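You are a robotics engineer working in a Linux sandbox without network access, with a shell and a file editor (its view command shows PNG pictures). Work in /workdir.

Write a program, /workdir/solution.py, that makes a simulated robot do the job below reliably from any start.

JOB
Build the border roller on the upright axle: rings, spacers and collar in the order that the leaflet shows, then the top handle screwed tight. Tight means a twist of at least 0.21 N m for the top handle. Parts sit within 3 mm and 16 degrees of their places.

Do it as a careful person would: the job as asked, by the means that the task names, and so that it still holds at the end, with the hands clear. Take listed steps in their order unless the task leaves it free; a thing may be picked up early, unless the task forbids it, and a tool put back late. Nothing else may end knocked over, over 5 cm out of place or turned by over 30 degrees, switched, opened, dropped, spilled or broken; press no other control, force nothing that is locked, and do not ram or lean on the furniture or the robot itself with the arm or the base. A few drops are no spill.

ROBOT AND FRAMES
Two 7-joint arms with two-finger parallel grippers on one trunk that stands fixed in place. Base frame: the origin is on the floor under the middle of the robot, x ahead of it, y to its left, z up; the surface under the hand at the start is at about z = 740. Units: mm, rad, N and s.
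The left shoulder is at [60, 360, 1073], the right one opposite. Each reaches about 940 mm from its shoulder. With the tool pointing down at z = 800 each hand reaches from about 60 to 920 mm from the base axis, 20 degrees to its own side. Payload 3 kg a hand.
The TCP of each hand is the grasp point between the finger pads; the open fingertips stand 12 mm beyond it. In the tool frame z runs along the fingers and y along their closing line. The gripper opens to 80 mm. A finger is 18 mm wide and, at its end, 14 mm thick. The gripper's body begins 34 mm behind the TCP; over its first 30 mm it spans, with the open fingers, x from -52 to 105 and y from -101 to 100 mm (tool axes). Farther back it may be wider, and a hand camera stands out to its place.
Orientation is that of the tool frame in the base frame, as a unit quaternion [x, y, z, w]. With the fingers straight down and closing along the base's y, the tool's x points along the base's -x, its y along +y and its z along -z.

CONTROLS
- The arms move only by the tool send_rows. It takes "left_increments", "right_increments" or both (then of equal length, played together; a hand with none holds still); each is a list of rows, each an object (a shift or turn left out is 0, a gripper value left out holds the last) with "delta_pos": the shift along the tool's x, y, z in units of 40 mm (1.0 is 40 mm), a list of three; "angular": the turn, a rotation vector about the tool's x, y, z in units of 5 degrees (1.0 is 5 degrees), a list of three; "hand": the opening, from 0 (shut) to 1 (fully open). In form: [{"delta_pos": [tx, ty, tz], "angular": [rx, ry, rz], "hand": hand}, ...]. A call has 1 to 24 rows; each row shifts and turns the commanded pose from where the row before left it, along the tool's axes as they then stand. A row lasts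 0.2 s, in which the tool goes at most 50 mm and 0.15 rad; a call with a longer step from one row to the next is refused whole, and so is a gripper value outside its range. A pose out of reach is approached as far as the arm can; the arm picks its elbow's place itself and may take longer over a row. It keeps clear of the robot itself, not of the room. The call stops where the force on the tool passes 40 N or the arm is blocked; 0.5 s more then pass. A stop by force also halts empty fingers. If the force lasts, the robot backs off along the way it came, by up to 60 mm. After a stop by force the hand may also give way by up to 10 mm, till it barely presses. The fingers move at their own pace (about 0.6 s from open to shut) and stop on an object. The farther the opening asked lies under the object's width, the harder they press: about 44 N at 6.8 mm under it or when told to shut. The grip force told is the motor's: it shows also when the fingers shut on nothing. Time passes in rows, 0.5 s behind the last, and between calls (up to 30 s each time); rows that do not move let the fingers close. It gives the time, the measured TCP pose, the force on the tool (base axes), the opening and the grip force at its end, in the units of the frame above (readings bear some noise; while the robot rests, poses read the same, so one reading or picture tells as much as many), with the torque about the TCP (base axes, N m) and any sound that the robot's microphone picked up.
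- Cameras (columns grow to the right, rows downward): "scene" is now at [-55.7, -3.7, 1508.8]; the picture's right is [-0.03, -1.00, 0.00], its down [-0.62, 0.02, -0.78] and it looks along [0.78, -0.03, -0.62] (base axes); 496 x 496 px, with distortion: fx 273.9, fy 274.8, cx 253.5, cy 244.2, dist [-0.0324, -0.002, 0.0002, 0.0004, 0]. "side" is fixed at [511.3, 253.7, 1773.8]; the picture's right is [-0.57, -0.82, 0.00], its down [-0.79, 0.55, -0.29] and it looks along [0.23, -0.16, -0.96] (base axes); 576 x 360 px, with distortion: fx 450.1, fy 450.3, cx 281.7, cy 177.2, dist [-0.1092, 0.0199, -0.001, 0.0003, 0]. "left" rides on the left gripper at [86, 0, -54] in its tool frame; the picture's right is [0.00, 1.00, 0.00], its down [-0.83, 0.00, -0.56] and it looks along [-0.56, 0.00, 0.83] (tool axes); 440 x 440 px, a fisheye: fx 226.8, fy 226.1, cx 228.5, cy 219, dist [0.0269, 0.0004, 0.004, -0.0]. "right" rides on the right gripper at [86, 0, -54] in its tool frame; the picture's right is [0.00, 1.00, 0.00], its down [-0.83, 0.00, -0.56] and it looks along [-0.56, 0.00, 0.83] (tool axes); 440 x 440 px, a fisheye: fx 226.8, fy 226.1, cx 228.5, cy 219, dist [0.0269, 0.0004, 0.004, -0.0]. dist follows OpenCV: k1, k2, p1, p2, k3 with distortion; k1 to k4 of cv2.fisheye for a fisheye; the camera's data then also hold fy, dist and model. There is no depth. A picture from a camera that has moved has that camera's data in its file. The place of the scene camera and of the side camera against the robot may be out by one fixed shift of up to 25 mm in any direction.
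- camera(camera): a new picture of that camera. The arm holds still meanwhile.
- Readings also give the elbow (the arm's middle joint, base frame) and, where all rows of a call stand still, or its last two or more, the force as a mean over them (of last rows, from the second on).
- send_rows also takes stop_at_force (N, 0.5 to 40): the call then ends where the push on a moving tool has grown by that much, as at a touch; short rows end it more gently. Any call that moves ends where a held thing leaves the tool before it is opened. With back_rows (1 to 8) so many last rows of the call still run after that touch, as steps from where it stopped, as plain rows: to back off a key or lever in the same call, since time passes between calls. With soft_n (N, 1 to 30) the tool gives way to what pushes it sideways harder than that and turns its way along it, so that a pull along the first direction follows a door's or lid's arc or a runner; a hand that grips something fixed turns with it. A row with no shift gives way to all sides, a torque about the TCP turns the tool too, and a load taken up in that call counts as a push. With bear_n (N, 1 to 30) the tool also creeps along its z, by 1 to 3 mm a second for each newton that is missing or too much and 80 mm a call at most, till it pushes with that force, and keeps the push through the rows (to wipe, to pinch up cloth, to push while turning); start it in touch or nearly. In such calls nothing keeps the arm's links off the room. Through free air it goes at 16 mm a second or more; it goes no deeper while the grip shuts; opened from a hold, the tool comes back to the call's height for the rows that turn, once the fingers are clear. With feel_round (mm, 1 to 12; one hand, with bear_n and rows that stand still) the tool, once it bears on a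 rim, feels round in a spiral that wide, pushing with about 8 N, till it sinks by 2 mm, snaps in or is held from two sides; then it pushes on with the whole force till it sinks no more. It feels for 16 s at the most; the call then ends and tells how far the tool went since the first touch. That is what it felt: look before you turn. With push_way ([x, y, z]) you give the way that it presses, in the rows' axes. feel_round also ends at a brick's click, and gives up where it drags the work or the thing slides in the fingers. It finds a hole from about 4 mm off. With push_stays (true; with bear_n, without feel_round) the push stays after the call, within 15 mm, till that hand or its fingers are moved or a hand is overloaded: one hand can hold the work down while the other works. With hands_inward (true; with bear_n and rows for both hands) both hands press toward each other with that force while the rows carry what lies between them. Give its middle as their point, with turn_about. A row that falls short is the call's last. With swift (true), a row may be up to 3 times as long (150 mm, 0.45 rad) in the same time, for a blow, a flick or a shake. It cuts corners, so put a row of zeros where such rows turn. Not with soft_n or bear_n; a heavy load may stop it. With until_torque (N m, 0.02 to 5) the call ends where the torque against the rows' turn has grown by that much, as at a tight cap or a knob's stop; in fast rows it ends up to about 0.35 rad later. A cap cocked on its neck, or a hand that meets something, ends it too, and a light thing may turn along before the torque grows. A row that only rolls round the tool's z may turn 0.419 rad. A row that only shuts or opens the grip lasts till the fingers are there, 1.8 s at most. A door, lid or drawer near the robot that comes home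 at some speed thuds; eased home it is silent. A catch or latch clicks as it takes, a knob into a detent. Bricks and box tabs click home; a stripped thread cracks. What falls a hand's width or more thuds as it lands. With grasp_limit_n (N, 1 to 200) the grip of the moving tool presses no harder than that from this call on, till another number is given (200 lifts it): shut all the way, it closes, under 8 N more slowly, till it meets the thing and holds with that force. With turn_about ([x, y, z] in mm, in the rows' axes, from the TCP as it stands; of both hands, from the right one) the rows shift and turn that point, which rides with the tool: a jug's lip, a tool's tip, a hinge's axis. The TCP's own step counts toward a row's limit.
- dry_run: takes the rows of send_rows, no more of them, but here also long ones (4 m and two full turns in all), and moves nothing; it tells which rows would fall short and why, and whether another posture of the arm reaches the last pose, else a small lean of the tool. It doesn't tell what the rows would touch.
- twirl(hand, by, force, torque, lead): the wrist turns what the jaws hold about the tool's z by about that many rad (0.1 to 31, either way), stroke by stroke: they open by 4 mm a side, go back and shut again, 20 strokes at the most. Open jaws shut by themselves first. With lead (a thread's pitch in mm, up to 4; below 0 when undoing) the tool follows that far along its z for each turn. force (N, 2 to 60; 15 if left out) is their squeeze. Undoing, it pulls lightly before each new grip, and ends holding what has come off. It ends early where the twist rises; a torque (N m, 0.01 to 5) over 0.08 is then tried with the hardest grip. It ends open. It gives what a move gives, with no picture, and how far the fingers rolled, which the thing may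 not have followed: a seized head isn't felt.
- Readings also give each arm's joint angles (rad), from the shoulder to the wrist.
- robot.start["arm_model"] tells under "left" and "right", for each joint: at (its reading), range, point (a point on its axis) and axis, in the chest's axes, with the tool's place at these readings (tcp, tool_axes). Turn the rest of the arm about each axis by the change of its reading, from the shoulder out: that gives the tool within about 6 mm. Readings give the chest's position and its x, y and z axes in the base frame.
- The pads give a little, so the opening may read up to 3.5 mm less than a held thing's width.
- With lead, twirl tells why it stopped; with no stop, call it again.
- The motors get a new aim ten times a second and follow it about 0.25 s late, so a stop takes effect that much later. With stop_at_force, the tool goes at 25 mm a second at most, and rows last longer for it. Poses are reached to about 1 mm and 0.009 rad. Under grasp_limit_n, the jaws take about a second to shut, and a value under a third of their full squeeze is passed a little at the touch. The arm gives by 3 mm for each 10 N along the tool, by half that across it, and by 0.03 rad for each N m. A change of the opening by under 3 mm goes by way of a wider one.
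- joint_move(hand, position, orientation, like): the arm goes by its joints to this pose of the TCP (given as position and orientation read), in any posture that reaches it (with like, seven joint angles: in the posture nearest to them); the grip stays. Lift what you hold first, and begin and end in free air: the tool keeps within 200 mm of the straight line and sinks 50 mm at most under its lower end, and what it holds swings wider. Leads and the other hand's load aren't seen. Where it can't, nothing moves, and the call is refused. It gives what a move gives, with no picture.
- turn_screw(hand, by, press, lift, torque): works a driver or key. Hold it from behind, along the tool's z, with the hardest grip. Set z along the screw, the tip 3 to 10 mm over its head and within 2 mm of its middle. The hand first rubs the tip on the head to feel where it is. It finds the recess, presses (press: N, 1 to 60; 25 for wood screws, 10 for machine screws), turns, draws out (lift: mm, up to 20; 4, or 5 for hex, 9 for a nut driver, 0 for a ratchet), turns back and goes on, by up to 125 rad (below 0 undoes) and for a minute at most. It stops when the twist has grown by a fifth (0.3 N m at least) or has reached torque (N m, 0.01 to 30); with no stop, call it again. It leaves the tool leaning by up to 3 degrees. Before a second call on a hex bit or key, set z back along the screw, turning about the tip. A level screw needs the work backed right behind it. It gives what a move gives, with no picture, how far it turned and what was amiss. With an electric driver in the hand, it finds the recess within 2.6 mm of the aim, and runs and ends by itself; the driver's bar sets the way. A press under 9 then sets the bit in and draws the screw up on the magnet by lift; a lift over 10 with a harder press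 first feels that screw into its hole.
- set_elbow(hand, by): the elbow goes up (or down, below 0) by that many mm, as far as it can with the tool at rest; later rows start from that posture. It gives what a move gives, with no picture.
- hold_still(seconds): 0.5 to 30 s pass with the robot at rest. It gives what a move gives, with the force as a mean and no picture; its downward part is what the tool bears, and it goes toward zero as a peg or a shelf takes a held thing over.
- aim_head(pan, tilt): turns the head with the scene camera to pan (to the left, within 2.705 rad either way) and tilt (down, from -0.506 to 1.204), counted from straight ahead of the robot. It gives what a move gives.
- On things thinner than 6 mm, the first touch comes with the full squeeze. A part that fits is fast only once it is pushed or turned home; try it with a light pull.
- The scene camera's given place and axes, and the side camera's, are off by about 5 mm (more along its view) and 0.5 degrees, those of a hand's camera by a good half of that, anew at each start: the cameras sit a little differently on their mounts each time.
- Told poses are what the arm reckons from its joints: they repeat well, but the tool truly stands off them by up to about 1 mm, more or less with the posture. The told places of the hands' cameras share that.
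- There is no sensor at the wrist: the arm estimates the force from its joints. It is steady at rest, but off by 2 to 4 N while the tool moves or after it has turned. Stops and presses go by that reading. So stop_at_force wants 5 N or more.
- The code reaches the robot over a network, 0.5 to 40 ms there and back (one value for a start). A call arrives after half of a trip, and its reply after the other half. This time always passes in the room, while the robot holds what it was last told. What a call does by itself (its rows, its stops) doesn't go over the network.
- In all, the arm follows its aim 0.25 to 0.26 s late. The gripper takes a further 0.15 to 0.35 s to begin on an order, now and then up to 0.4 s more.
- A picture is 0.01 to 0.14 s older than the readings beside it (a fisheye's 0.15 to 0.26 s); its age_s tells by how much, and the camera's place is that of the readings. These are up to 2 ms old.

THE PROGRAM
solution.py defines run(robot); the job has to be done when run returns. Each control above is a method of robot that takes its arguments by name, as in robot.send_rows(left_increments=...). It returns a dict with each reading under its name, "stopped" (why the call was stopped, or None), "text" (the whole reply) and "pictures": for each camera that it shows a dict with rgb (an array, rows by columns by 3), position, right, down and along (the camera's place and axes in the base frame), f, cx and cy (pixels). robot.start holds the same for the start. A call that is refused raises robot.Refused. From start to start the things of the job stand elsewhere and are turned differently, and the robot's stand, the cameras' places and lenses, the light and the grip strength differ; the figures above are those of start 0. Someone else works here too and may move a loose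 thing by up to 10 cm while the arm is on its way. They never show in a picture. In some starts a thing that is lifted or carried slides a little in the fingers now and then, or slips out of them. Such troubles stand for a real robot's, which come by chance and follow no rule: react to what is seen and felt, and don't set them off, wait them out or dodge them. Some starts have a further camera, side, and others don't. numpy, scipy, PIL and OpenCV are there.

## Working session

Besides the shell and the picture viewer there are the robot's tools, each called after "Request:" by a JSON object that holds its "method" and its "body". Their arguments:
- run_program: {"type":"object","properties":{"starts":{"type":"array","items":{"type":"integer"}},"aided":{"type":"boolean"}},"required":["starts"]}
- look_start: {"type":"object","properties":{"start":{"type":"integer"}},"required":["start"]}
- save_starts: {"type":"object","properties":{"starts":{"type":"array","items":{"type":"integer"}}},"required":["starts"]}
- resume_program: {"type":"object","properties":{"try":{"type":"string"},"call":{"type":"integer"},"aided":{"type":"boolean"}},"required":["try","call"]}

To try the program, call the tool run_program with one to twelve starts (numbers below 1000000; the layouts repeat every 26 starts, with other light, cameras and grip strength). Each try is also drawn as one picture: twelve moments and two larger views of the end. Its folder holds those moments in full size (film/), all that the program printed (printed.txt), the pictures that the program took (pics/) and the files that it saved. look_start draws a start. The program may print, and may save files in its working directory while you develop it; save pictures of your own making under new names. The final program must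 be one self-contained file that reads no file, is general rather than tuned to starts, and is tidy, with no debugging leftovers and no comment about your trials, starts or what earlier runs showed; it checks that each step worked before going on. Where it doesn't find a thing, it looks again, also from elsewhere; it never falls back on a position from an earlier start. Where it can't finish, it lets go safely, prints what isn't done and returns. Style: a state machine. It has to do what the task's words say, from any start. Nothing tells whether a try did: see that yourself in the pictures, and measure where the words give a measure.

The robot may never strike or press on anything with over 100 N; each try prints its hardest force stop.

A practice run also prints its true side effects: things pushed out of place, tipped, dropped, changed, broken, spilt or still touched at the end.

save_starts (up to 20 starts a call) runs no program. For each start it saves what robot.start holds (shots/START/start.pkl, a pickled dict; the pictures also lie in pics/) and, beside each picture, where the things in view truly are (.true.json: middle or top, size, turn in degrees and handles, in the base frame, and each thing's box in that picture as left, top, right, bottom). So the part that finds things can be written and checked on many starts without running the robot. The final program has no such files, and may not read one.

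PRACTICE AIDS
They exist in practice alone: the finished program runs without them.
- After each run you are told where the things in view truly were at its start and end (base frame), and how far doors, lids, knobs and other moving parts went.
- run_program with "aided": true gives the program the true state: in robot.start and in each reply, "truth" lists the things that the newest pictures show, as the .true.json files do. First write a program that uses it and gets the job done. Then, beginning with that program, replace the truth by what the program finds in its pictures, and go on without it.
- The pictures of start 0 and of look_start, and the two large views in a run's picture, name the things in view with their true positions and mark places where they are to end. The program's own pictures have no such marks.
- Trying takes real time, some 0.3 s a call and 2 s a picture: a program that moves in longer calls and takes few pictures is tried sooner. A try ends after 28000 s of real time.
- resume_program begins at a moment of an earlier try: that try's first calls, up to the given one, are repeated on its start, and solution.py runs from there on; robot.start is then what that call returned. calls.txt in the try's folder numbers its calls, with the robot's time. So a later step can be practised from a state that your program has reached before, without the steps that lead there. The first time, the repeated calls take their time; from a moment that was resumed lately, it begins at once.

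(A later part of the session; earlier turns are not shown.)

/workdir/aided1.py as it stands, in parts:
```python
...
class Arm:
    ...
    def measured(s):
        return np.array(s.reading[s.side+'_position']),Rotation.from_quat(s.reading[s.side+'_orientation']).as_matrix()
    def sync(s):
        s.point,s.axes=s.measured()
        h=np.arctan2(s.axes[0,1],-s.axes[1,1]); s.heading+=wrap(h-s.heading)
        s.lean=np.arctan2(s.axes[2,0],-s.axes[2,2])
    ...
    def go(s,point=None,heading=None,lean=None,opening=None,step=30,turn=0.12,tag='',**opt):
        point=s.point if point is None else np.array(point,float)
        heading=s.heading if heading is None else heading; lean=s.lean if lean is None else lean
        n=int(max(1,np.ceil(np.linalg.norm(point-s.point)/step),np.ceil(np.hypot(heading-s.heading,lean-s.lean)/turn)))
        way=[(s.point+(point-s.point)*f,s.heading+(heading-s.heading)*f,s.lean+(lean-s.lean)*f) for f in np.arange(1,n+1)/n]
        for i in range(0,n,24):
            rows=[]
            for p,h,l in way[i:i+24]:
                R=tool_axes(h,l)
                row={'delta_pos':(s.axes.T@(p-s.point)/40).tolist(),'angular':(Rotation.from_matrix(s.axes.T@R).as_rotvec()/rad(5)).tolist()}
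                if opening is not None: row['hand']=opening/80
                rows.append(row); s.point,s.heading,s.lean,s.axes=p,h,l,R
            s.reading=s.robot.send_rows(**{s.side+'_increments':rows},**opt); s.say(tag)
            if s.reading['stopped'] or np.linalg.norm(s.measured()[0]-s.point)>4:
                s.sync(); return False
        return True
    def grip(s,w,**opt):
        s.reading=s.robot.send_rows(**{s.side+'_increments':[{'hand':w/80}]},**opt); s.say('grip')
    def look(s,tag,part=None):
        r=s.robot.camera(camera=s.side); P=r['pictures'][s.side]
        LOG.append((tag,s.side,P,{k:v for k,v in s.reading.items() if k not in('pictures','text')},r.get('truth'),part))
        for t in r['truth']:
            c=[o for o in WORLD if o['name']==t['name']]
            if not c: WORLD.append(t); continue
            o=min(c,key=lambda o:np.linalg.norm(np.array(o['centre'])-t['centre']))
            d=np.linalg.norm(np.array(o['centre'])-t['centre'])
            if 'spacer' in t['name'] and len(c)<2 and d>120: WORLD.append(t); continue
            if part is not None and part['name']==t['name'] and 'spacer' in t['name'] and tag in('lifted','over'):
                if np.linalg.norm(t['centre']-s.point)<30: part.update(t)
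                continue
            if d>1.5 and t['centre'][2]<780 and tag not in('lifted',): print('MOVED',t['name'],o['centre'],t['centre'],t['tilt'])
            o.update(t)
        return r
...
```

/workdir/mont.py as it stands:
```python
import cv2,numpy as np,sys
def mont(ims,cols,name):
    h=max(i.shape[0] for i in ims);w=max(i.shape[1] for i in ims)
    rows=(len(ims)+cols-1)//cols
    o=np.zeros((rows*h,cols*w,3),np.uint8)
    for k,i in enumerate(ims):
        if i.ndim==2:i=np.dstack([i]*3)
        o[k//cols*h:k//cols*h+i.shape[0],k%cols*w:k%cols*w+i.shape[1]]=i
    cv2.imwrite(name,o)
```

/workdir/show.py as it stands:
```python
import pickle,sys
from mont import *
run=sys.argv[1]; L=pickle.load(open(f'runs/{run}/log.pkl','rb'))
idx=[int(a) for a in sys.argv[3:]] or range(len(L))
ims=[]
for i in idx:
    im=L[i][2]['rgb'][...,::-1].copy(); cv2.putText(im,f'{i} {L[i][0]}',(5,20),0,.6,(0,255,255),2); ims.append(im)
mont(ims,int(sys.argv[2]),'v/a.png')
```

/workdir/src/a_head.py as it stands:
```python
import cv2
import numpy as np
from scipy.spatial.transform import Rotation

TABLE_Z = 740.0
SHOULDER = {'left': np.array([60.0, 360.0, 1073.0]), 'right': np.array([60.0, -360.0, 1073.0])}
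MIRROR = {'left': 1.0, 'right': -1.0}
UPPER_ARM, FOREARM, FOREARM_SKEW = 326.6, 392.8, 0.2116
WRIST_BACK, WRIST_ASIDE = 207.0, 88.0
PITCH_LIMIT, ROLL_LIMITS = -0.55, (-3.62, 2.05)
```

Request:
{"method": "run_program", "body": {"starts": [1], "aided": true}}

```text
start 1: the program crashed; ended at 118 s after 93 calls; force stops 0; side effects: none; picture: runs/008_start1/film.png
truly, at the start (base frame, mm): line pattern ring middle [835.0, 231.0, 746.0], turned -106.0 degrees; short spacer middle [640.0, -151.0, 744.0], turned -107.0 degrees; wave pattern ring middle [694.0, -70.0, 746.0], turned -84.0 degrees; long spacer middle [876.0, 373.0, 747.0], turned -31.0 degrees; dot pattern ring middle [808.0, -243.0, 746.0], turned 8.0 degrees; long spacer middle [764.0, -153.0, 747.0], turned -4.0 degrees; diamond pattern ring middle [660.0, 37.0, 746.0], turned -11.0 degrees; short spacer middle [747.0, 130.0, 744.0], turned 26.0 degrees; bar pattern ring middle [745.0, 262.0, 746.0], turned 75.0 degrees; brass collar middle [705.0, -321.0, 744.0], turned 40.0 degrees; top handle middle [877.0, -310.0, 773.0], turned 101.0 degrees; roller axle middle [777.0, 10.0, 845.0], turned -90.0 degrees; border roller leaflet middle [983.0, 111.0, 873.0], turned -91.0 degrees
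truly, at the end (base frame, mm): line pattern ring middle [777.0, 10.0, 822.0], turned -153.0 degrees; short spacer middle [640.0, -151.0, 744.0], turned -107.0 degrees; wave pattern ring middle [777.0, 10.0, 843.0], turned -90.0 degrees; long spacer middle [876.0, 373.0, 747.0], turned -31.0 degrees; dot pattern ring middle [808.0, -243.0, 746.0], turned 8.0 degrees; long spacer middle [764.0, -153.0, 747.0], turned -4.0 degrees; diamond pattern ring middle [660.0, 37.0, 746.0], turned -11.0 degrees; short spacer middle [777.0, 10.0, 832.0], turned 30.0 degrees; bar pattern ring middle [745.0, 262.0, 746.0], turned 75.0 degrees; brass collar middle [705.0, -321.0, 744.0], turned 40.0 degrees; top handle middle [877.0, -310.0, 773.0], turned 101.0 degrees; short bar middle [747.0, -597.0, 756.0], turned 0.0 degrees; long bar middle [747.0, -649.0, 756.0], turned 0.0 degrees; bar rest middle [747.0, -675.0, 746.0], turned -90.0 degrees
ft [694.1 -69.4 995.5] err [-1.6 -0.   0.5] [ 0.2 -0.1 -0. ] F[0.7, -0.3, -1.7] T[-0.07, -0.07, -0.01] w48.8 q[0.95, 0.65, -0.37, 1.47, -0.32, 0.79, -1.92]  
t105.6  left [776.5   9.2 996.7] err [-2.2 -1.2  0.8] [ 0.2  0.  -0.3] F[0.8, 0.6, 2.3] T[-0.12, 0.19, -0.03] w48.8 q[0.72, 0.71, -0.3, 1.39, -0.26, 0.7, -2.2]  
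t106.7  left [777.2  10.  969.9] err [-1.5 -0.4  1. ] [ 0.3  0.  -0.2] F[0.9, 0.7, 0.7] T[-0.13, 0.09, -0.06] w48.8 q[0.72, 0.74, -0.29, 1.4, -0.27, 0.65, -2.18]  
OVER [777.0, 10.0, 959.0] -90.0 0
t111.4 down left [777.2  10.  907. ] err [-1.5 -0.4  1. ] [ 0.3  0.  -0.2] F[0.3, 1.9, 1.0] T[-0.05, 0.06, -0.06] w48.8 q[0.73, 0.84, -0.32, 1.42, -0.26, 0.56, -2.15]  
t112.5 grip left [777.2  10.  907. ] err [-1.5 -0.4  1. ] [ 0.3  0.  -0.2] F[0.3, 1.9, 1.0] T[-0.04, 0.06, -0.06] w64.0 q[0.73, 0.84, -0.32, 1.42, -0.26, 0.56, -2.15]  
t113.7  left [776.9  10.4 975.5] err [-1.8 -0.  -0.4] [ 0.3  0.1 -0.2] F[0.2, -1.2, -0.2] T[0.12, -0.08, 0.07] w64.0 q[0.72, 0.73, -0.3, 1.4, -0.26, 0.66, -2.19]  
END [777.0, 10.0, 843.0] -90.0 0
PLAN long [747.0, -649.0, 756.0] ('right', array([ 0.7, 20. , 54. , 37.3, 18.9]))
t117.5  left [ 598.8  379.3 1041. ] err [-1.2 -0.7  1. ] [ 0.2 -0.1 -0.2] F[1.5, -1.5, 0.3] T[0.11, 0.04, 0.01] w64.0 q[0.43, -0.17, -0.49, 2.53, -0.18, 0.24, -3.06]  
t118.2  right [ 599.4 -379.9 1040.1] err [-0.6  0.1  0.1] [-0.1 -0.1 -0. ] F[-1.8, -0.5, 0.6] T[0.41, 0.42, -0.32] w80.0 q[0.28, -0.15, -0.33, 2.53, -0.09, 0.23, -3.12]  
Traceback (most recent call last):
  File "solution.py", line 212, in run
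    try: job(robot)
         ~~~^^^^^^^
  File "solution.py", line 235, in job
    travel(A,np.array([g[0],g[1],995]),h,l,opening=t['size'][0]+14)
    ~~~~~~^^^^^^^^^^^^^^^^^^^^^^^^^^^^^^^^^^^^^^^^^^^^^^^^^^^^^^^^^
  File "solution.py", line 209, in travel
    return A.go(p,h,l,**k)
           ~~~~^^^^^^^^^^^
  File "solution.py", line 153, in go
    s.reading=s.robot.send_rows(**{s.side+'_increments':rows},**opt); s.say(tag)
              ~~~~~~~~~~~~~~~~~^^^^^^^^^^^^^^^^^^^^^^^^^^^^^^^^^^^^^
Refused: 3.575 is not a number from 0 to 1
```

```bash
cd /workdir; d=$(ls -d runs/*_start1 | tail -1); grep -E "PLAN|MOVED|LOST|END|OVER|stopped|thud|Error" $d/printed.txt | cut -c1-220; sed -n 20,32p $d/printed.txt | cut -c1-200
```

```text
MOVED short bar [747.0, -597.0, 756.0] [747.0, -701.0, 756.0] 0
PLAN line [835.0, 231.0, 746.0] ('left', array([ 0.1, 30. , 30. , 24.7, 24.9]))
MOVED short bar [747.0, -701.0, 756.0] [747.0, -597.0, 756.0] 0
OVER [776.0, 10.0, 959.0] -150.0 0
END [777.0, 10.0, 822.0] -154.0 0
PLAN short [747.0, 130.0, 744.0] ('left', array([ 0.2, 30. ,  0. , 36.2, 22.8]))
OVER [777.0, 10.0, 958.0] 30.0 0
END [777.0, 10.0, 832.0] 30.0 0
PLAN wave [694.0, -70.0, 746.0] ('left', array([ 0.1, 30. , 54. , 32. , 26. ]))
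OVER [777.0, 10.0, 959.0] -90.0 0
END [777.0, 10.0, 843.0] -90.0 0
PLAN long [747.0, -649.0, 756.0] ('right', array([ 0.7, 20. , 54. , 37.3, 18.9]))
PLAN line [835.0, 231.0, 746.0] ('left', array([ 0.1, 30. , 30. , 24.7, 24.9]))
t42.5  left [ 600.   380.2 1040. ] err [0.  0.2 0. ] [-0.  -0.2 -0.4] F[0.5, 2.7, -2.0] T[-0.39, 0.22, 0.13] w80.0 q[0.28, -0.15, -0.33, 2.53, -0.07, 0.23, -3.14]  
t45.1  left [836.4 231.  995.3] err [-0.3 -0.6  0.3] [ 0.2 -0.  -0.1] F[0.8, 0.9, -2.6] T[-0.11, 0.3, 0.27] w64.0 q[0.44, 0.65, -0.31, 1.52, -0.18, 0.56, -2.42]  
t46.8  left [836.6 230.9 826.1] err [-0.1 -0.7  0.2] [ 0.1 -0.  -0.1] F[0.4, 2.3, -2.0] T[-0.32, 0.19, 0.14] w64.0 q[0.43, 0.94, -0.32, 1.49, -0.19, 0.32, -2.32]  
MOVED short bar [747.0, -701.0, 756.0] [747.0, -597.0, 756.0] 0
t49.3  left [836.5 231.7 776.8] err [-0.2  0.1  0.9] [ 0.2 -0.   0. ] F[0.7, -1.5, -0.6] T[0.13, 0.05, 0.25] w64.0 q[0.44, 1.05, -0.33, 1.43, -0.15, 0.27, -2.32]  
t51.2  left [836.5 231.8 756.5] err [-0.2  0.2  0.6] [ 0.2 -0.  -0.1] F[0.2, 0.2, 1.9] T[-0.03, 0.14, -0.07] w64.0 q[0.43, 1.1, -0.33, 1.4, -0.16, 0.25, -2.31]  
t52.9 grip left [836.5 231.6 756.5] err [-0.2 -0.   0.6] [ 0.2 -0.  -0.1] F[0.8, 0.8, 1.7] T[-0.05, 0.17, -0.15] w49.1 q[0.43, 1.1, -0.33, 1.4, -0.16, 0.25, -2.3]  
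t54.0  left [836.3 231.6 787. ] err [-0.4 -0.   1.1] [ 0.2 -0.   0. ] F[0.2, -0.8, 0.7] T[0.04, 0.05, -0.08] w49.1 q[0.43, 1.02, -0.32, 1.45, -0.17, 0.28, -2.31]  
HELD [835.0, 231.0, 776.0] -106.0 0
t55.9  left [836.8 231.5 995.9] err [ 0.1 -0.1  0.9] [ 0.2  0.1 -0.1] F[-0.1, -0.6, -0.2] T[0.07, 0.06, -0.07] w49.1 q[0.44, 0.65, -0.31, 1.52, -0.19, 0.57, -2.41]  
t58.0  left [777.8   9.  996.8] err [-0.8 -0.3  0.9] [ 0.  -0.1  0.1] F[-2.1, 1.6, -0.2] T[-0.28, -0.06, -0.28] w49.1 q[0.41, 0.64, 0.06, 1.52, -0.12, 0.46, -3.01]  
t59.1  left [777.4   9.1 969.3] err [-1.2 -0.2  0.4] [ 0.1 -0.1 -0.1] F[0.0, 1.0, 0.8] T[-0.21, 0.19, -0.15] w49.1 q[0.4, 0.68, 0.06, 1.53, -0.13, 0.41, -3.0]  
```

```bash
cd /workdir; python3 - <<'E'
s=open('aided1.py').read()
s=s.replace("        for t in r['truth']:\n","        for t in r['truth']:\n            if not any(k in t['name'] for k in ('pattern ring','spacer','collar','top handle','roller')): continue\n")
s=s.replace("""                s.sync(); return False
""","""                s.sync(); return False
            if i+24>=n: s.point=s.measured()[0]
""")
open('aided1.py','w').write(s)
E
cat src/a_head.py src/b_geom.py aided1.py > solution.py
```

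```text
(no output)
```

Request:
{"method": "run_program", "body": {"starts": [0,24,4], "aided": true}}

```text
start 0: the program ran to its end; ended at 179 s after 125 calls; force stops 0; side effects: none; picture: runs/009_start0/film.png
truly, at the start (base frame, mm): line pattern ring middle [823.0, 273.0, 746.0], turned -66.0 degrees; short spacer middle [829.0, -298.0, 744.0], turned -77.0 degrees; wave pattern ring middle [722.0, -189.0, 746.0], turned -90.0 degrees; long spacer middle [659.0, 377.0, 747.0], turned -71.0 degrees; dot pattern ring middle [900.0, -145.0, 746.0], turned -9.0 degrees; long spacer middle [794.0, -131.0, 747.0], turned -43.0 degrees; diamond pattern ring middle [656.0, 135.0, 746.0], turned 40.0 degrees; short spacer middle [849.0, 66.0, 744.0], turned 54.0 degrees; bar pattern ring middle [706.0, 228.0, 746.0], turned 20.0 degrees; brass collar middle [611.0, -358.0, 744.0], turned 76.0 degrees; top handle middle [800.0, -351.0, 773.0], turned 101.0 degrees; roller axle middle [777.0, 10.0, 845.0], turned -90.0 degrees
truly, at the end (base frame, mm): line pattern ring middle [777.0, 10.0, 822.0], turned -90.0 degrees; short spacer middle [829.0, -298.0, 744.0], turned -77.0 degrees; wave pattern ring middle [777.0, 10.0, 843.0], turned -30.0 degrees; long spacer middle [659.0, 377.0, 747.0], turned -71.0 degrees; dot pattern ring middle [988.0, -165.0, 746.0], turned -10.0 degrees; long spacer middle [777.0, 10.0, 856.0], turned 30.0 degrees; diamond pattern ring middle [656.0, 135.0, 746.0], turned 40.0 degrees; short spacer middle [777.0, 10.0, 832.0], turned 89.0 degrees; bar pattern ring middle [706.0, 228.0, 746.0], turned 20.0 degrees; brass collar middle [611.0, -358.0, 744.0], turned 76.0 degrees; top handle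 middle [800.0, -351.0, 773.0], turned 101.0 degrees; roller axle middle [777.0, 10.0, 845.0], turned -90.0 degrees; border roller leaflet middle [1068.0, 143.0, 873.0], turned -108.0 degrees
 q[0.46, 1.1, -0.15, 1.23, -0.44, 0.72, -1.57]  
t157.3 grip right [ 795.3 -133.1  755.9] err [-0.4 -0.1  0. ] [ 0.  -0.  -0.1] F[0.1, 0.5, 0.2] T[-0.02, 0.09, -0.14] w31.0 q[0.46, 1.1, -0.15, 1.24, -0.44, 0.72, -1.57]  
t158.4  right [ 795.2 -133.4  784.8] err [-0.8 -0.1 -0.9] [ 0.1 -0.1 -0.1] F[0.8, 0.3, -1.0] T[-0.1, 0.14, -0.25] w31.0 q[0.46, 1.03, -0.14, 1.27, -0.44, 0.74, -1.59]  
HELD [794.0, -131.0, 776.0] -43.0 0
t160.6  right [ 796.7 -134.   995.7] err [ 0.7 -0.7  0.7] [ 0.1 -0.1 -0.1] F[0.5, 2.1, -0.7] T[-0.2, 0.01, -0.08] w31.0 q[0.47, 0.71, -0.13, 1.28, -0.38, 1.03, -1.74]  
t163.3  right [779.9  11.2 996.2] err [ 0.1 -0.1  0.5] [ 0.1 -0.3 -0.3] F[-0.1, 1.6, -1.2] T[-0.11, -0.06, -0.15] w31.0 q[0.24, 0.73, 0.31, 1.37, -0.36, 0.65, -2.89]  
t164.5  right [779.8  11.6 968.5] err [-0.   0.3 -0.2] [-0.1 -0.3 -0.4] F[-0.8, 1.7, -1.2] T[-0.15, -0.14, -0.22] w31.0 q[0.25, 0.76, 0.3, 1.38, -0.38, 0.6, -2.87]  
OVER [777.0, 11.0, 960.0] 29.0 0
t169.6 down right [779.7  11.6 910.8] err [-0.1  0.3  4.8] [ 0.1 -0.2  0. ] F[1.0, 1.0, 0.7] T[-0.16, 0.19, 0.18] w31.0 q[0.28, 0.84, 0.25, 1.39, -0.37, 0.51, -2.87] stopped in row 21 (right hand): the force on the tool changed by as much as was asked; the commanded pose now lies on the row's line, as far along as the tool got 
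t170.8 grip right [779.7  11.6 910.8] err [0. 0. 0.] [0. 0. 0.] F[1.6, 1.2, 0.5] T[-0.16, 0.2, 0.2] w46.2 q[0.28, 0.84, 0.25, 1.39, -0.37, 0.51, -2.87]  
t171.9  right [779.6  11.5 975.2] err [-0.2  0.2 -0.5] [-0.1  0.1 -0. ] F[1.1, 0.2, -1.2] T[-0.16, 0.15, -0.07] w46.2 q[0.26, 0.75, 0.29, 1.38, -0.35, 0.61, -2.89]  
END [777.0, 10.0, 856.0] 30.0 0
PLAN dot [900.0, -145.0, 746.0] ('right', array([ 1. , 35. ,  6. , 62.2, 23. ]))
t172.8  right [779.6  11.3 994.2] err [ 0.  -0.2 -0.8] [-0.   0.1  0. ] F[-0.3, 0.7, -0.4] T[-0.06, 0.04, 0.07] w46.2 q[0.25, 0.73, 0.3, 1.37, -0.34, 0.65, -2.9]  
t174.7  right [ 900.6 -145.5  996.2] err [ 0.1 -0.6  1.2] [ 0.1  0.5 -0.1] F[-0.3, 0.5, -0.3] T[-0.03, 0.01, -0.07] w64.2 q[0.13, 0.89, 0.2, 1.13, -0.35, 0.55, -2.84]  
t176.6  right [ 899.6 -145.   825.9] err [-0.9 -0.1 -0.1] [ 0.1  0.5 -0.1] F[0.5, 0.3, -0.6] T[-0.08, 0.14, 0.03] w64.2 q[0.18, 1.18, 0.1, 1.04, -0.36, 0.33, -2.79]  
t179.2  right [ 899.3 -144.7  775.8] err [-1.2  0.2 -0.2] [ 0.1  0.5 -0.1] F[0.1, -0.9, 1.2] T[0.07, 0.01, 0.08] w64.2 q[0.19, 1.32, 0.09, 0.92, -0.36, 0.31, -2.79]  
MOVED dot pattern ring [900.0, -145.0, 746.0] [988.0, -165.0, 746.0] 0
PLAN dot [988.0, -165.0, 746.0] None

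start 24: the program ran to its end; ended at 395 s after 279 calls; force stops 0; side effects: rr handle is still touched; picture: runs/009_start24/film.png
truly, at the start (base frame, mm): line pattern ring middle [796.0, 261.0, 746.0], turned -102.0 degrees; short spacer middle [627.0, -251.0, 744.0], turned -80.0 degrees; wave pattern ring middle [678.0, -106.0, 746.0], turned -19.0 degrees; long spacer middle [775.0, 382.0, 747.0], turned -25.0 degrees; dot pattern ring middle [919.0, -196.0, 746.0], turned -16.0 degrees; long spacer middle [887.0, -73.0, 747.0], turned 20.0 degrees; diamond pattern ring middle [666.0, 173.0, 746.0], turned 22.0 degrees; short spacer middle [777.0, 188.0, 744.0], turned -3.0 degrees; bar pattern ring middle [654.0, 291.0, 746.0], turned 23.0 degrees; brass collar middle [630.0, -341.0, 744.0], turned 54.0 degrees; top handle middle [790.0, -352.0, 773.0], turned 90.0 degrees; roller axle middle [777.0, 10.0, 845.0], turned -90.0 degrees
truly, at the end (base frame, mm): line pattern ring middle [777.0, 10.0, 822.0], turned -149.0 degrees; short spacer middle [777.0, 10.0, 892.0], turned 30.0 degrees; wave pattern ring middle [777.0, 10.0, 843.0], turned -30.0 degrees; long spacer middle [775.0, 382.0, 747.0], turned -25.0 degrees; dot pattern ring middle [778.0, 10.0, 855.0], turned -30.0 degrees; long spacer middle [778.0, 10.0, 868.0], turned -30.0 degrees; diamond pattern ring middle [778.0, 10.0, 881.0], turned -30.0 degrees; short spacer middle [777.0, 10.0, 832.0], turned -89.0 degrees; bar pattern ring middle [777.0, 10.0, 902.0], turned -90.0 degrees; brass collar middle [777.0, 10.0, 913.0], turned -150.0 degrees; top handle middle [778.0, 10.0, 971.0], turned -163.0 degrees; roller axle middle [777.0, 10.0, 845.0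], turned -90.0 degrees; border roller leaflet middle [1075.0, 249.0, 873.0], turned -103.0 degrees
 err [0.1 0.3 0.1] [-0.  -0.2 -0. ] F[-0.5, -0.5, -0.6] T[0.12, 0.08, 0.2] w37.0 q[0.18, 0.82, 0.35, 1.46, -0.14, 0.4, -3.42]  
t368.6 grip right [778.4  11.4 926. ] err [ 0.  -0.1  0. ] [-0.  -0.2 -0. ] F[0.2, -0.5, 0.2] T[-0.11, 0.19, 0.16] w51.9 q[0.18, 0.82, 0.35, 1.46, -0.14, 0.4, -3.42]  
t369.7  right [777.9  11.1 976.2] err [-0.4 -0.1  0.3] [-0.  -0.2 -0. ] F[-0.1, -1.0, -0.1] T[0.06, 0.02, -0.01] w51.9 q[0.16, 0.74, 0.38, 1.46, -0.14, 0.48, -3.41]  
END [777.0, 10.0, 913.0] -150.0 0
PLAN handle [790.0, -352.0, 773.0] ('right', array([  0. ,  20. ,  60.6, 279.1,  74.5]))
t370.5  right [778.3  11.  993.8] err [ 0.4 -0.1 -1.2] [-0.1 -0.   0.1] F[-0.1, -1.3, 0.1] T[0.12, -0.02, 0.07] w51.9 q[0.16, 0.72, 0.39, 1.45, -0.14, 0.52, -3.41]  
t374.2  right [ 789.5 -351.4  995.7] err [-0.5  0.6  0.7] [ 0.1 -0.   0.1] F[2.5, 0.0, 0.2] T[0.08, 0.19, 0.12] w46.0 q[0.35, 0.58, -0.34, 1.54, -0.16, 0.9, -1.94]  
t375.9  right [ 790.4 -353.1  859.9] err [ 0.4 -1.1 -0.1] [ 0.1 -0.  -0. ] F[1.3, -0.3, -0.7] T[0.12, 0.01, 0.07] w46.0 q[0.31, 0.77, -0.3, 1.58, -0.17, 0.68, -1.87]  
t378.5  right [ 790.1 -351.7  810.9] err [0.1 0.3 0.9] [ 0.1 -0.  -0. ] F[0.8, 0.1, 1.3] T[-0.13, 0.17, 0.04] w46.0 q[0.29, 0.86, -0.29, 1.56, -0.17, 0.61, -1.84]  
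t380.4  right [ 790.1 -351.7  789.2] err [ 0.1  0.3 -0.8] [ 0.1 -0.  -0. ] F[0.4, 0.0, 0.5] T[0.09, -0.06, -0.04] w46.0 q[0.3, 0.91, -0.3, 1.54, -0.14, 0.58, -1.85]  
t382.1 grip right [ 790.3 -352.1  790.3] err [ 0.2 -0.4  1.1] [ 0.1 -0.  -0. ] F[0.7, -0.4, 2.9] T[0.37, 0.01, -0.21] w23.5 q[0.3, 0.91, -0.3, 1.54, -0.14, 0.58, -1.85]  
t383.5  right [ 789.5 -352.1  819.9] err [-0.5 -0.1 -0.1] [ 0.1 -0.  -0. ] F[-0.6, -1.3, -1.3] T[0.34, -0.05, -0.13] w23.5 q[0.31, 0.85, -0.31, 1.56, -0.15, 0.62, -1.86]  
HELD [790.0, -353.0, 803.0] 90.0 0
t385.6  right [ 790.2 -352.4 1029.8] err [ 0.2 -0.4 -0.2] [ 0.3  0.  -0. ] F[0.5, 0.3, -2.5] T[0.11, 0.05, -0.18] w23.5 q[0.34, 0.54, -0.33, 1.5, -0.17, 0.98, -1.95]  
t389.5  right [ 777.1   10.6 1031.6] err [0.1 0.6 1.6] [ 0.2 -0.1 -0.4] F[-0.2, -0.5, -0.5] T[0.14, -0.01, -0.17] w23.5 q[0.26, 0.73, 0.29, 1.23, -0.08, 0.88, -3.47]  
t390.8  right [ 777.2    9.7 1002.5] err [ 0.2 -0.3 -0.5] [ 0.1 -0.1 -0.1] F[-2.4, 0.3, -1.6] T[0.08, -0.19, -0.22] w23.5 q[0.26, 0.75, 0.29, 1.26, -0.09, 0.82, -3.48]  
OVER [777.0, 10.0, 985.0] -163.0 0
t395.0 seat right [777.4  10.2 988. ] err [0.4 0.2 3. ] [ 0.2 -0.  -0.1] F[0.8, -1.1, 3.4] T[-0.01, 0.4, 0.1] w23.5 q[0.26, 0.77, 0.29, 1.27, -0.09, 0.8, -3.48]

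start 4: the program ran to its end; ended at 380 s after 286 calls; force stops 0; side effects: rr handle is still touched; picture: runs/009_start4/film.png
truly, at the start (base frame, mm): line pattern ring middle [845.0, 242.0, 746.0], turned -125.0 degrees; short spacer middle [748.0, -117.0, 744.0], turned -100.0 degrees; wave pattern ring middle [626.0, -81.0, 746.0], turned -37.0 degrees; long spacer middle [736.0, 246.0, 747.0], turned -26.0 degrees; dot pattern ring middle [911.0, -119.0, 746.0], turned 15.0 degrees; long spacer middle [803.0, -138.0, 747.0], turned -27.0 degrees; diamond pattern ring middle [746.0, 133.0, 746.0], turned 15.0 degrees; short spacer middle [887.0, 101.0, 744.0], turned 64.0 degrees; bar pattern ring middle [662.0, 141.0, 746.0], turned 64.0 degrees; brass collar middle [635.0, -344.0, 744.0], turned 90.0 degrees; top handle middle [745.0, -375.0, 773.0], turned 93.0 degrees; roller axle middle [777.0, 10.0, 845.0], turned -90.0 degrees
truly, at the end (base frame, mm): line pattern ring middle [777.0, 10.0, 822.0], turned -150.0 degrees; short spacer middle [776.0, 10.0, 877.0], turned -91.0 degrees; wave pattern ring middle [777.0, 10.0, 843.0], turned 30.0 degrees; long spacer middle [736.0, 246.0, 747.0], turned -26.0 degrees; dot pattern ring middle [777.0, 10.0, 855.0], turned 30.0 degrees; long spacer middle [830.0, -624.0, 756.0], turned 85.0 degrees; diamond pattern ring middle [777.0, 10.0, 867.0], turned 30.0 degrees; short spacer middle [777.0, 10.0, 832.0], turned 30.0 degrees; bar pattern ring middle [777.0, 10.0, 887.0], turned -30.0 degrees; brass collar middle [776.0, 10.0, 898.0], turned -154.0 degrees; top handle middle [776.0, 10.0, 971.0], turned -166.0 degrees; roller axle middle [777.0, 10.0, 845.0],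 turned -90.0 degrees; border roller leaflet middle [1065.0, 160.0, 873.0], turned -83.0 degrees
   0.  -0.5] F[-2.7, 0.0, -1.3] T[0.09, -0.24, -0.19] w52.2 q[-2.44, -0.82, 2.87, 1.44, 0.52, 0.44, -3.63]  
t355.4  right [778.9  11.6 974.8] err [ 0.6  0.4 -1.1] [-0.2  0.2 -0.5] F[-1.9, 0.3, -0.1] T[-0.06, -0.2, -0.19] w52.2 q[-2.39, -0.74, 2.79, 1.43, 0.55, 0.55, -3.62]  
END [777.0, 10.0, 898.0] -154.0 0
PLAN handle [745.0, -375.0, 773.0] ('right', array([  0. ,  20. ,  55.7, 228.3,  74.5]))
t356.4  right [778.4  11.2 996.2] err [-0.5 -0.4  1.2] [-0.1  0.1 -0.4] F[-1.8, 1.2, 0.1] T[-0.11, -0.25, -0.41] w52.2 q[-2.34, -0.73, 2.72, 1.42, 0.58, 0.59, -3.64]  
t359.8  right [ 743.4 -374.7  994.5] err [-1.6  0.3 -0.5] [ 0.   0.2 -0.4] F[-1.6, 0.1, 1.0] T[-0.19, 0.03, -0.25] w46.1 q[-2.16, -0.77, 2.01, 1.76, 0.51, 0.86, -2.41]  
t361.4  right [ 744.4 -374.8  860.2] err [-0.6  0.2  0.2] [-0.1  0.1 -0.3] F[-1.3, 0.0, 0.4] T[-0.04, -0.11, -0.11] w46.1 q[-2.29, -0.93, 2.21, 1.78, 0.65, 0.64, -2.44]  
t364.1  right [ 744.7 -375.3  809.2] err [-0.3 -0.3 -0.8] [-0.1  0.2 -0.4] F[-0.2, -1.0, -0.1] T[0.13, -0.06, 0.22] w46.1 q[-2.34, -1.01, 2.29, 1.76, 0.7, 0.58, -2.44]  
t366.1  right [ 745.6 -375.4  790.3] err [ 0.6 -0.4  0.3] [-0.1  0.2 -0.4] F[-0.1, 1.8, 1.1] T[-0.23, 0.11, -0.25] w46.1 q[-2.37, -1.04, 2.32, 1.74, 0.71, 0.56, -2.44]  
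t367.3 grip right [ 745.6 -375.5  790.2] err [ 0.  -0.1 -0.1] [-0.1  0.2 -0.4] F[-0.1, 2.0, 1.1] T[-0.26, 0.09, -0.27] w23.8 q[-2.37, -1.04, 2.32, 1.74, 0.71, 0.56, -2.44]  
t368.4  right [ 745.2 -375.6  820.3] err [ 0.2 -0.6  0.3] [-0.1  0.2 -0.4] F[-0.6, 2.0, 0.4] T[-0.26, -0.07, -0.44] w23.8 q[-2.33, -1.0, 2.27, 1.76, 0.68, 0.59, -2.44]  
HELD [745.0, -375.0, 803.0] 93.0 0
t370.4  right [ 745.4 -375.2 1029.8] err [ 0.4 -0.2 -0.2] [-0.   0.3 -0.4] F[1.8, 0.6, -1.1] T[-0.15, 0.31, -0.24] w23.8 q[-2.15, -0.73, 1.97, 1.73, 0.46, 0.92, -2.39]  
t374.1  right [ 777.5    2.  1030.2] err [ 0.5 -8.   0.2] [-0.4  0.2 -3.1] F[-0.6, 1.0, -1.2] T[-0.08, -0.06, -0.37] w23.8 q[-2.5, -0.72, 2.86, 1.24, 0.37, 0.9, -3.64]  
t375.3  right [ 777.4   10.7 1003.5] err [0.4 0.7 0.5] [ 0. -0.  0.] F[0.1, 2.2, -1.7] T[-0.44, -0.01, -0.14] w23.8 q[-2.48, -0.76, 2.86, 1.24, 0.39, 0.86, -3.65]  
OVER [777.0, 10.0, 986.0] -165.0 0
t379.8 seat right [776.3  10.3 987.7] err [-0.7  0.3  2.7] [-0.  -0.  -0.5] F[-0.6, -1.6, 2.2] T[0.28, -0.12, 0.09] w23.8 q[-2.48, -0.77, 2.85, 1.26, 0.4, 0.83, -3.65] stopped in row 19 (right hand): the force on the tool changed by as much as was asked; the commanded pose now lies on the row's line, as far along as the tool got
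```

```bash
cd /workdir; for d in $(ls -d runs/* | tail -3); do echo $d; grep -E "PLAN|MOVED|LOST|END|stopped|thud|sound|Error" $d/printed.txt | cut -c1-200 | tr -d '.' | tr '\n' ' ' | sed 's/PLAN/\n/g'; done
```

```text
runs/009_start0

 line [8230, 2730, 7460] ('left', array([ 01, 30 , 42 , 782, 289])) END [7770, 100, 8220] -900 0 
 short [8490, 660, 7440] ('left', array([  58,  45 , 306 ,   83,  109])) END [7770, 100, 8320] 890 0 
 wave [7220, -1890, 7460] ('right', array([ 01, 30 , 48 , 269, 289])) END [7770, 100, 8430] -300 0 
 long [7940, -1310, 7470] ('right', array([ 02, 25 , 66 , 473, 236])) t1696 down right [7797  116 9108] err [-01  03  48] [ 01 -02  0 ] F[10, 10, 07] T[-016, 019, 018] w310 q[028, 084, 025, 139, -037, 051, -287] stopped in row 21 (right hand): th END [7770, 100, 8560] 300 0 
 dot [9000, -1450, 7460] ('right', array([ 1 , 35 ,  6 , 622, 23 ])) MOVED dot pattern ring [9000, -1450, 7460] [9880, -1650, 7460] 0 
 dot [9880, -1650, 7460] None runs/009_start24

 line [7960, 2610, 7460] ('left', array([ 01, 30 , 42 , 307, 26 ])) END [7770, 100, 8220] -1500 0 
 short [7770, 1880, 7440] ('left', array([ 01, 30 , 66 , 465, 289])) END [7770, 100, 8320] -900 0 
 wave [6780, -1060, 7460] ('left', array([ 01, 30 , 48 , 687, 289])) END [7770, 100, 8430] -300 0 
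 long [8870, -730, 7470] ('right', array([ 6 , 35 , 24 , 553,  41])) t1339  right [8879 -734 7695] err [ 04 -04 135] [ 03  05 -03] F[11, -05, 03] T[-016, 013, -001] w460 q[046, 147, -026, 066, -011, 051, -247] stopped in row 5 (right hand): the  
 long [8870, -730, 7470] ('right', array([ 6 , 35 , 24 , 553,  41])) t1428  right [888  -731 7725] err [ 05 -01 165] [ 02 -01  04] F[03, 00, 14] T[001, 021, -012] w460 q[045, 144, -023, 07, -016, 048, -246] stopped in row 4 (right hand): the for 
 long [8870, -730, 7470] ('right', array([ 6 , 35 , 24 , 553,  41])) t1520  right [888  -738 7709] err [ 05 -08 149] [-01  02 -02] F[-07, 02, 08] T[002, -007, -018] w460 q[044, 145, -021, 068, -02, 05, -243] stopped in row 5 (right hand): the fo 
 long [8870, -730, 7470] ('right', array([ 6 , 35 , 24 , 553,  41])) t1612  right [8884 -736 7704] err [ 09 -06 144] [-0   02 -01] F[-01, 16, 01] T[-009, 002, -03] w460 q[043, 146, -019, 066, -024, 051, -243] stopped in row 5 (right hand): the f 
 dot [9190, -1960, 7460] ('right', array([ 17, 40 ,  6 , 506, 17 ])) END [7770, 100, 8550] -300 0 
 long [8870, -730, 7470] ('right', array([  76,  45 , 324 ,  456,   78])) END [7770, 100, 8680] -300 0 
 diamond [6660, 1730, 7460] ('left', array([ 0 , 30 , 84 , 639, 289])) END [7770, 100, 8820] -300 0 
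 short [6270, -2510, 7440] ('right', array([  0 ,  30 , 108 ,  549,  289])) END [7770, 100, 8920] 300 0 
 bar [6540, 2910, 7460] ('left', array([  0 ,  30 ,  78 , 1002,  289])) END [7770, 100, 9020] -900 0 
 collar [6300, -3410, 7440] ('right', array([  0 ,  30 , 114 ,  868,  289])) END [7770, 100, 9130] -1500 0 
 handle [7900, -3520, 7730] ('right', array([  0 ,  20 ,  606, 2791,  745])) runs/009_start4

 line [8450, 2420, 7460] ('left', array([ 01, 30 , 30 , 653, 289])) END [7770, 100, 8220] -1500 0 
 short [8870, 1010, 7440] ('left', array([ 27, 35 , 24 , 589,  96])) END [7770, 110, 8320] 300 0 
 wave [6260, -810, 7460] ('right', array([ 0 , 30 , 90 , 691, 289])) END [7770, 100, 8430] 300 0 
 long [8030, -1380, 7470] ('right', array([ 02, 25 , 60 , 312, 255])) t1409  right [780   101 9961] err [ 0  -06  04] [-01  01  02] F[04, 01, -17] T[009, 003, -016] w00 q[016, 076, 046, 133, -06, 074, -257] stopped in row 9 (right hand): the held LOST MOVED long spacer [8030, -1370, 7780] [8300, -6260, 7560] 90 
 long [8300, -6260, 7560] ('right', array([  01,  30 ,  12 , 1997,  289])) t1552  right [ 8319 -6277  7739] err [ 04 -08 18 ] [-02 -01  02] F[38, -10, -01] T[-008, 012, -003] w461 q[-042, 112, 009, 126, -057, 028, -25] stopped in row 4 (right hand): t 
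 long [8300, -6260, 7560] ('right', array([  01,  30 ,  12 , 1997,  289])) t1639  right [ 8321 -6272  7737] err [ 06 -03 178] [-03  04  01] F[12, 02, -01] T[-018, 005, -009] w461 q[-043, 112, 011, 125, -06, 03, -248] stopped in row 3 (right hand): the 
 long [8300, -6260, 7560] ('right', array([  01,  30 ,  12 , 1997,  289])) t1725  right [ 8326 -6267  7741] err [ 11  02 182] [ 03 -0   02] F[07, 03, 32] T[-01, 013, -003] w461 q[-045, 112, 013, 125, -062, 03, -247] stopped in row 3 (right hand): the  
 dot [9110, -1190, 7460] ('right', array([ 31, 40 ,  0 , 777, 17 ])) END [7770, 100, 8550] 300 0 
 long [8300, -6260, 7560] ('right', array([  01,  30 ,  12 , 1997,  289])) t2118  right [ 8327 -6274  7737] err [ 12 -05 178] [-02 -03 -02] F[-06, 05, 14] T[-013, -006, -002] w461 q[-044, 112, 011, 125, -062, 029, -245] stopped in row 3 (right hand):  
 long [8300, -6260, 7560] ('right', array([  01,  30 ,  12 , 1997,  289])) t2206  right [ 8328 -6272  7739] err [ 13 -03 18 ] [ 02  02 -03] F[01, -09, -06] T[-002, -006, 012] w461 q[-045, 113, 014, 125, -064, 031, -246] stopped in row 4 (right hand):  
 long [8300, -6250, 7560] ('right', array([  01,  30 ,  12 , 1988,  289])) t2294  right [ 8325 -626   7733] err [ 1  -01 174] [-03 -01  02] F[-11, 17, 07] T[-028, -01, 004] w461 q[-046, 112, 014, 125, -066, 03, -244] stopped in row 4 (right hand): the 
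 long [8300, -6250, 7560] ('right', array([  01,  30 ,  12 , 1988,  289])) t2383  right [ 8325 -6252  7739] err [ 1   07 18 ] [02 0  03] F[14, 16, 24] T[-017, 008, -009] w461 q[-047, 113, 016, 125, -067, 031, -244] stopped in row 4 (right hand): the f 
 diamond [7460, 1330, 7460] ('left', array([ 03, 25 ,  0 , 335, 225])) t2647 down left [7812   9  9121] err [ 11 -08  61] [-03  01 -02] F[13, -04, -21] T[00, 002, 002] w490 q[054, 08, -01, 141, -02, 054, -256] stopped in row 21 (left hand): the fo END [7770, 100, 8670] 300 0 
 short [7480, -1170, 7440] ('right', array([ 01, 30 ,  0 , 419, 289])) END [7770, 100, 8770] -900 0 
 bar [6620, 1410, 7460] ('left', array([ 0 , 30 , 78 , 695, 289])) END [7770, 100, 8880] -300 0 
 collar [6350, -3440, 7440] ('right', array([ 0 , 30 , 78 , 535, 289])) END [7770, 100, 8980] -1540 0 
 handle [7450, -3750, 7730] ('right', array([  0 ,  20 ,  557, 2283,  745])) t3798 seat right [7763  103 9877] err [-07  03  27] [-0  -0  -05] F[-06, -16, 22] T[028, -012, 009] w238 q[-248, -077, 285, 126, 04, 083, -365] stopped in row 19 (right hand):  
```

```bash
cd /workdir
grep -B4 -A3 "LOST" runs/009_start4/printed.txt | cut -c1-420 | head -12
python3 - <<'E'
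import pickle
from mont import *
L=pickle.load(open('runs/009_start0/log.pkl','rb')); a=[l[2]['rgb'][...,::-1] for l in L[-2:]]
L=pickle.load(open('runs/009_start4/log.pkl','rb')); i=[k for k,l in enumerate(L) if l[0]=='lost'][0]
a+=[L[k][2]['rgb'][...,::-1] for k in (i-2,i+1)]
mont(a,4,'v/a.png')
E
```

```text
t138.2  right [ 805.3 -140.2  994.4] err [ 0.1 -0.1 -0.6] [0.1 0.2 0.1] F[0.1, -0.9, -1.3] T[0.09, -0.07, -0.09] w31.0 q[0.24, 0.72, 0.17, 1.28, -0.59, 1.03, -1.74]  
t140.9  right [780.   10.1 996.1] err [ 0.  -0.6  0.4] [-0.1  0.1  0.2] F[0.4, 0.1, -1.7] T[0.09, 0.03, -0.16] w0.0 q[0.16, 0.76, 0.46, 1.33, -0.6, 0.74, -2.57] stopped in row 9 (right hand): the held thing left the tool; the commanded pose is now the measured one [('heard', 'thud, thud')]
t142.1  right [779.9  10.6 969.4] err [-0.1 -0.1  0.7] [-0.1 -0.  -0. ] F[0.6, -0.6, 0.4] T[-0.07, 0.0, 0.07] w0.0 q[0.17, 0.8, 0.44, 1.35, -0.62, 0.69, -2.55]  
OVER [803.0, -137.0, 778.0] -27.0 0
LOST
t143.6  right [ 779.8   10.8 1005.4] err [-0.2  0.1 -0.3] [ 0.  -0.1  0. ] F[0.3, -0.1, -0.8] T[-0.17, -0.08, -0.3] w69.8 q[0.16, 0.76, 0.46, 1.33, -0.6, 0.75, -2.58]  
MOVED long spacer [803.0, -137.0, 778.0] [830.0, -626.0, 756.0] 90
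PLAN long [830.0, -626.0, 756.0] ('right', array([  0.1,  30. ,  12. , 199.7,  28.9]))
```

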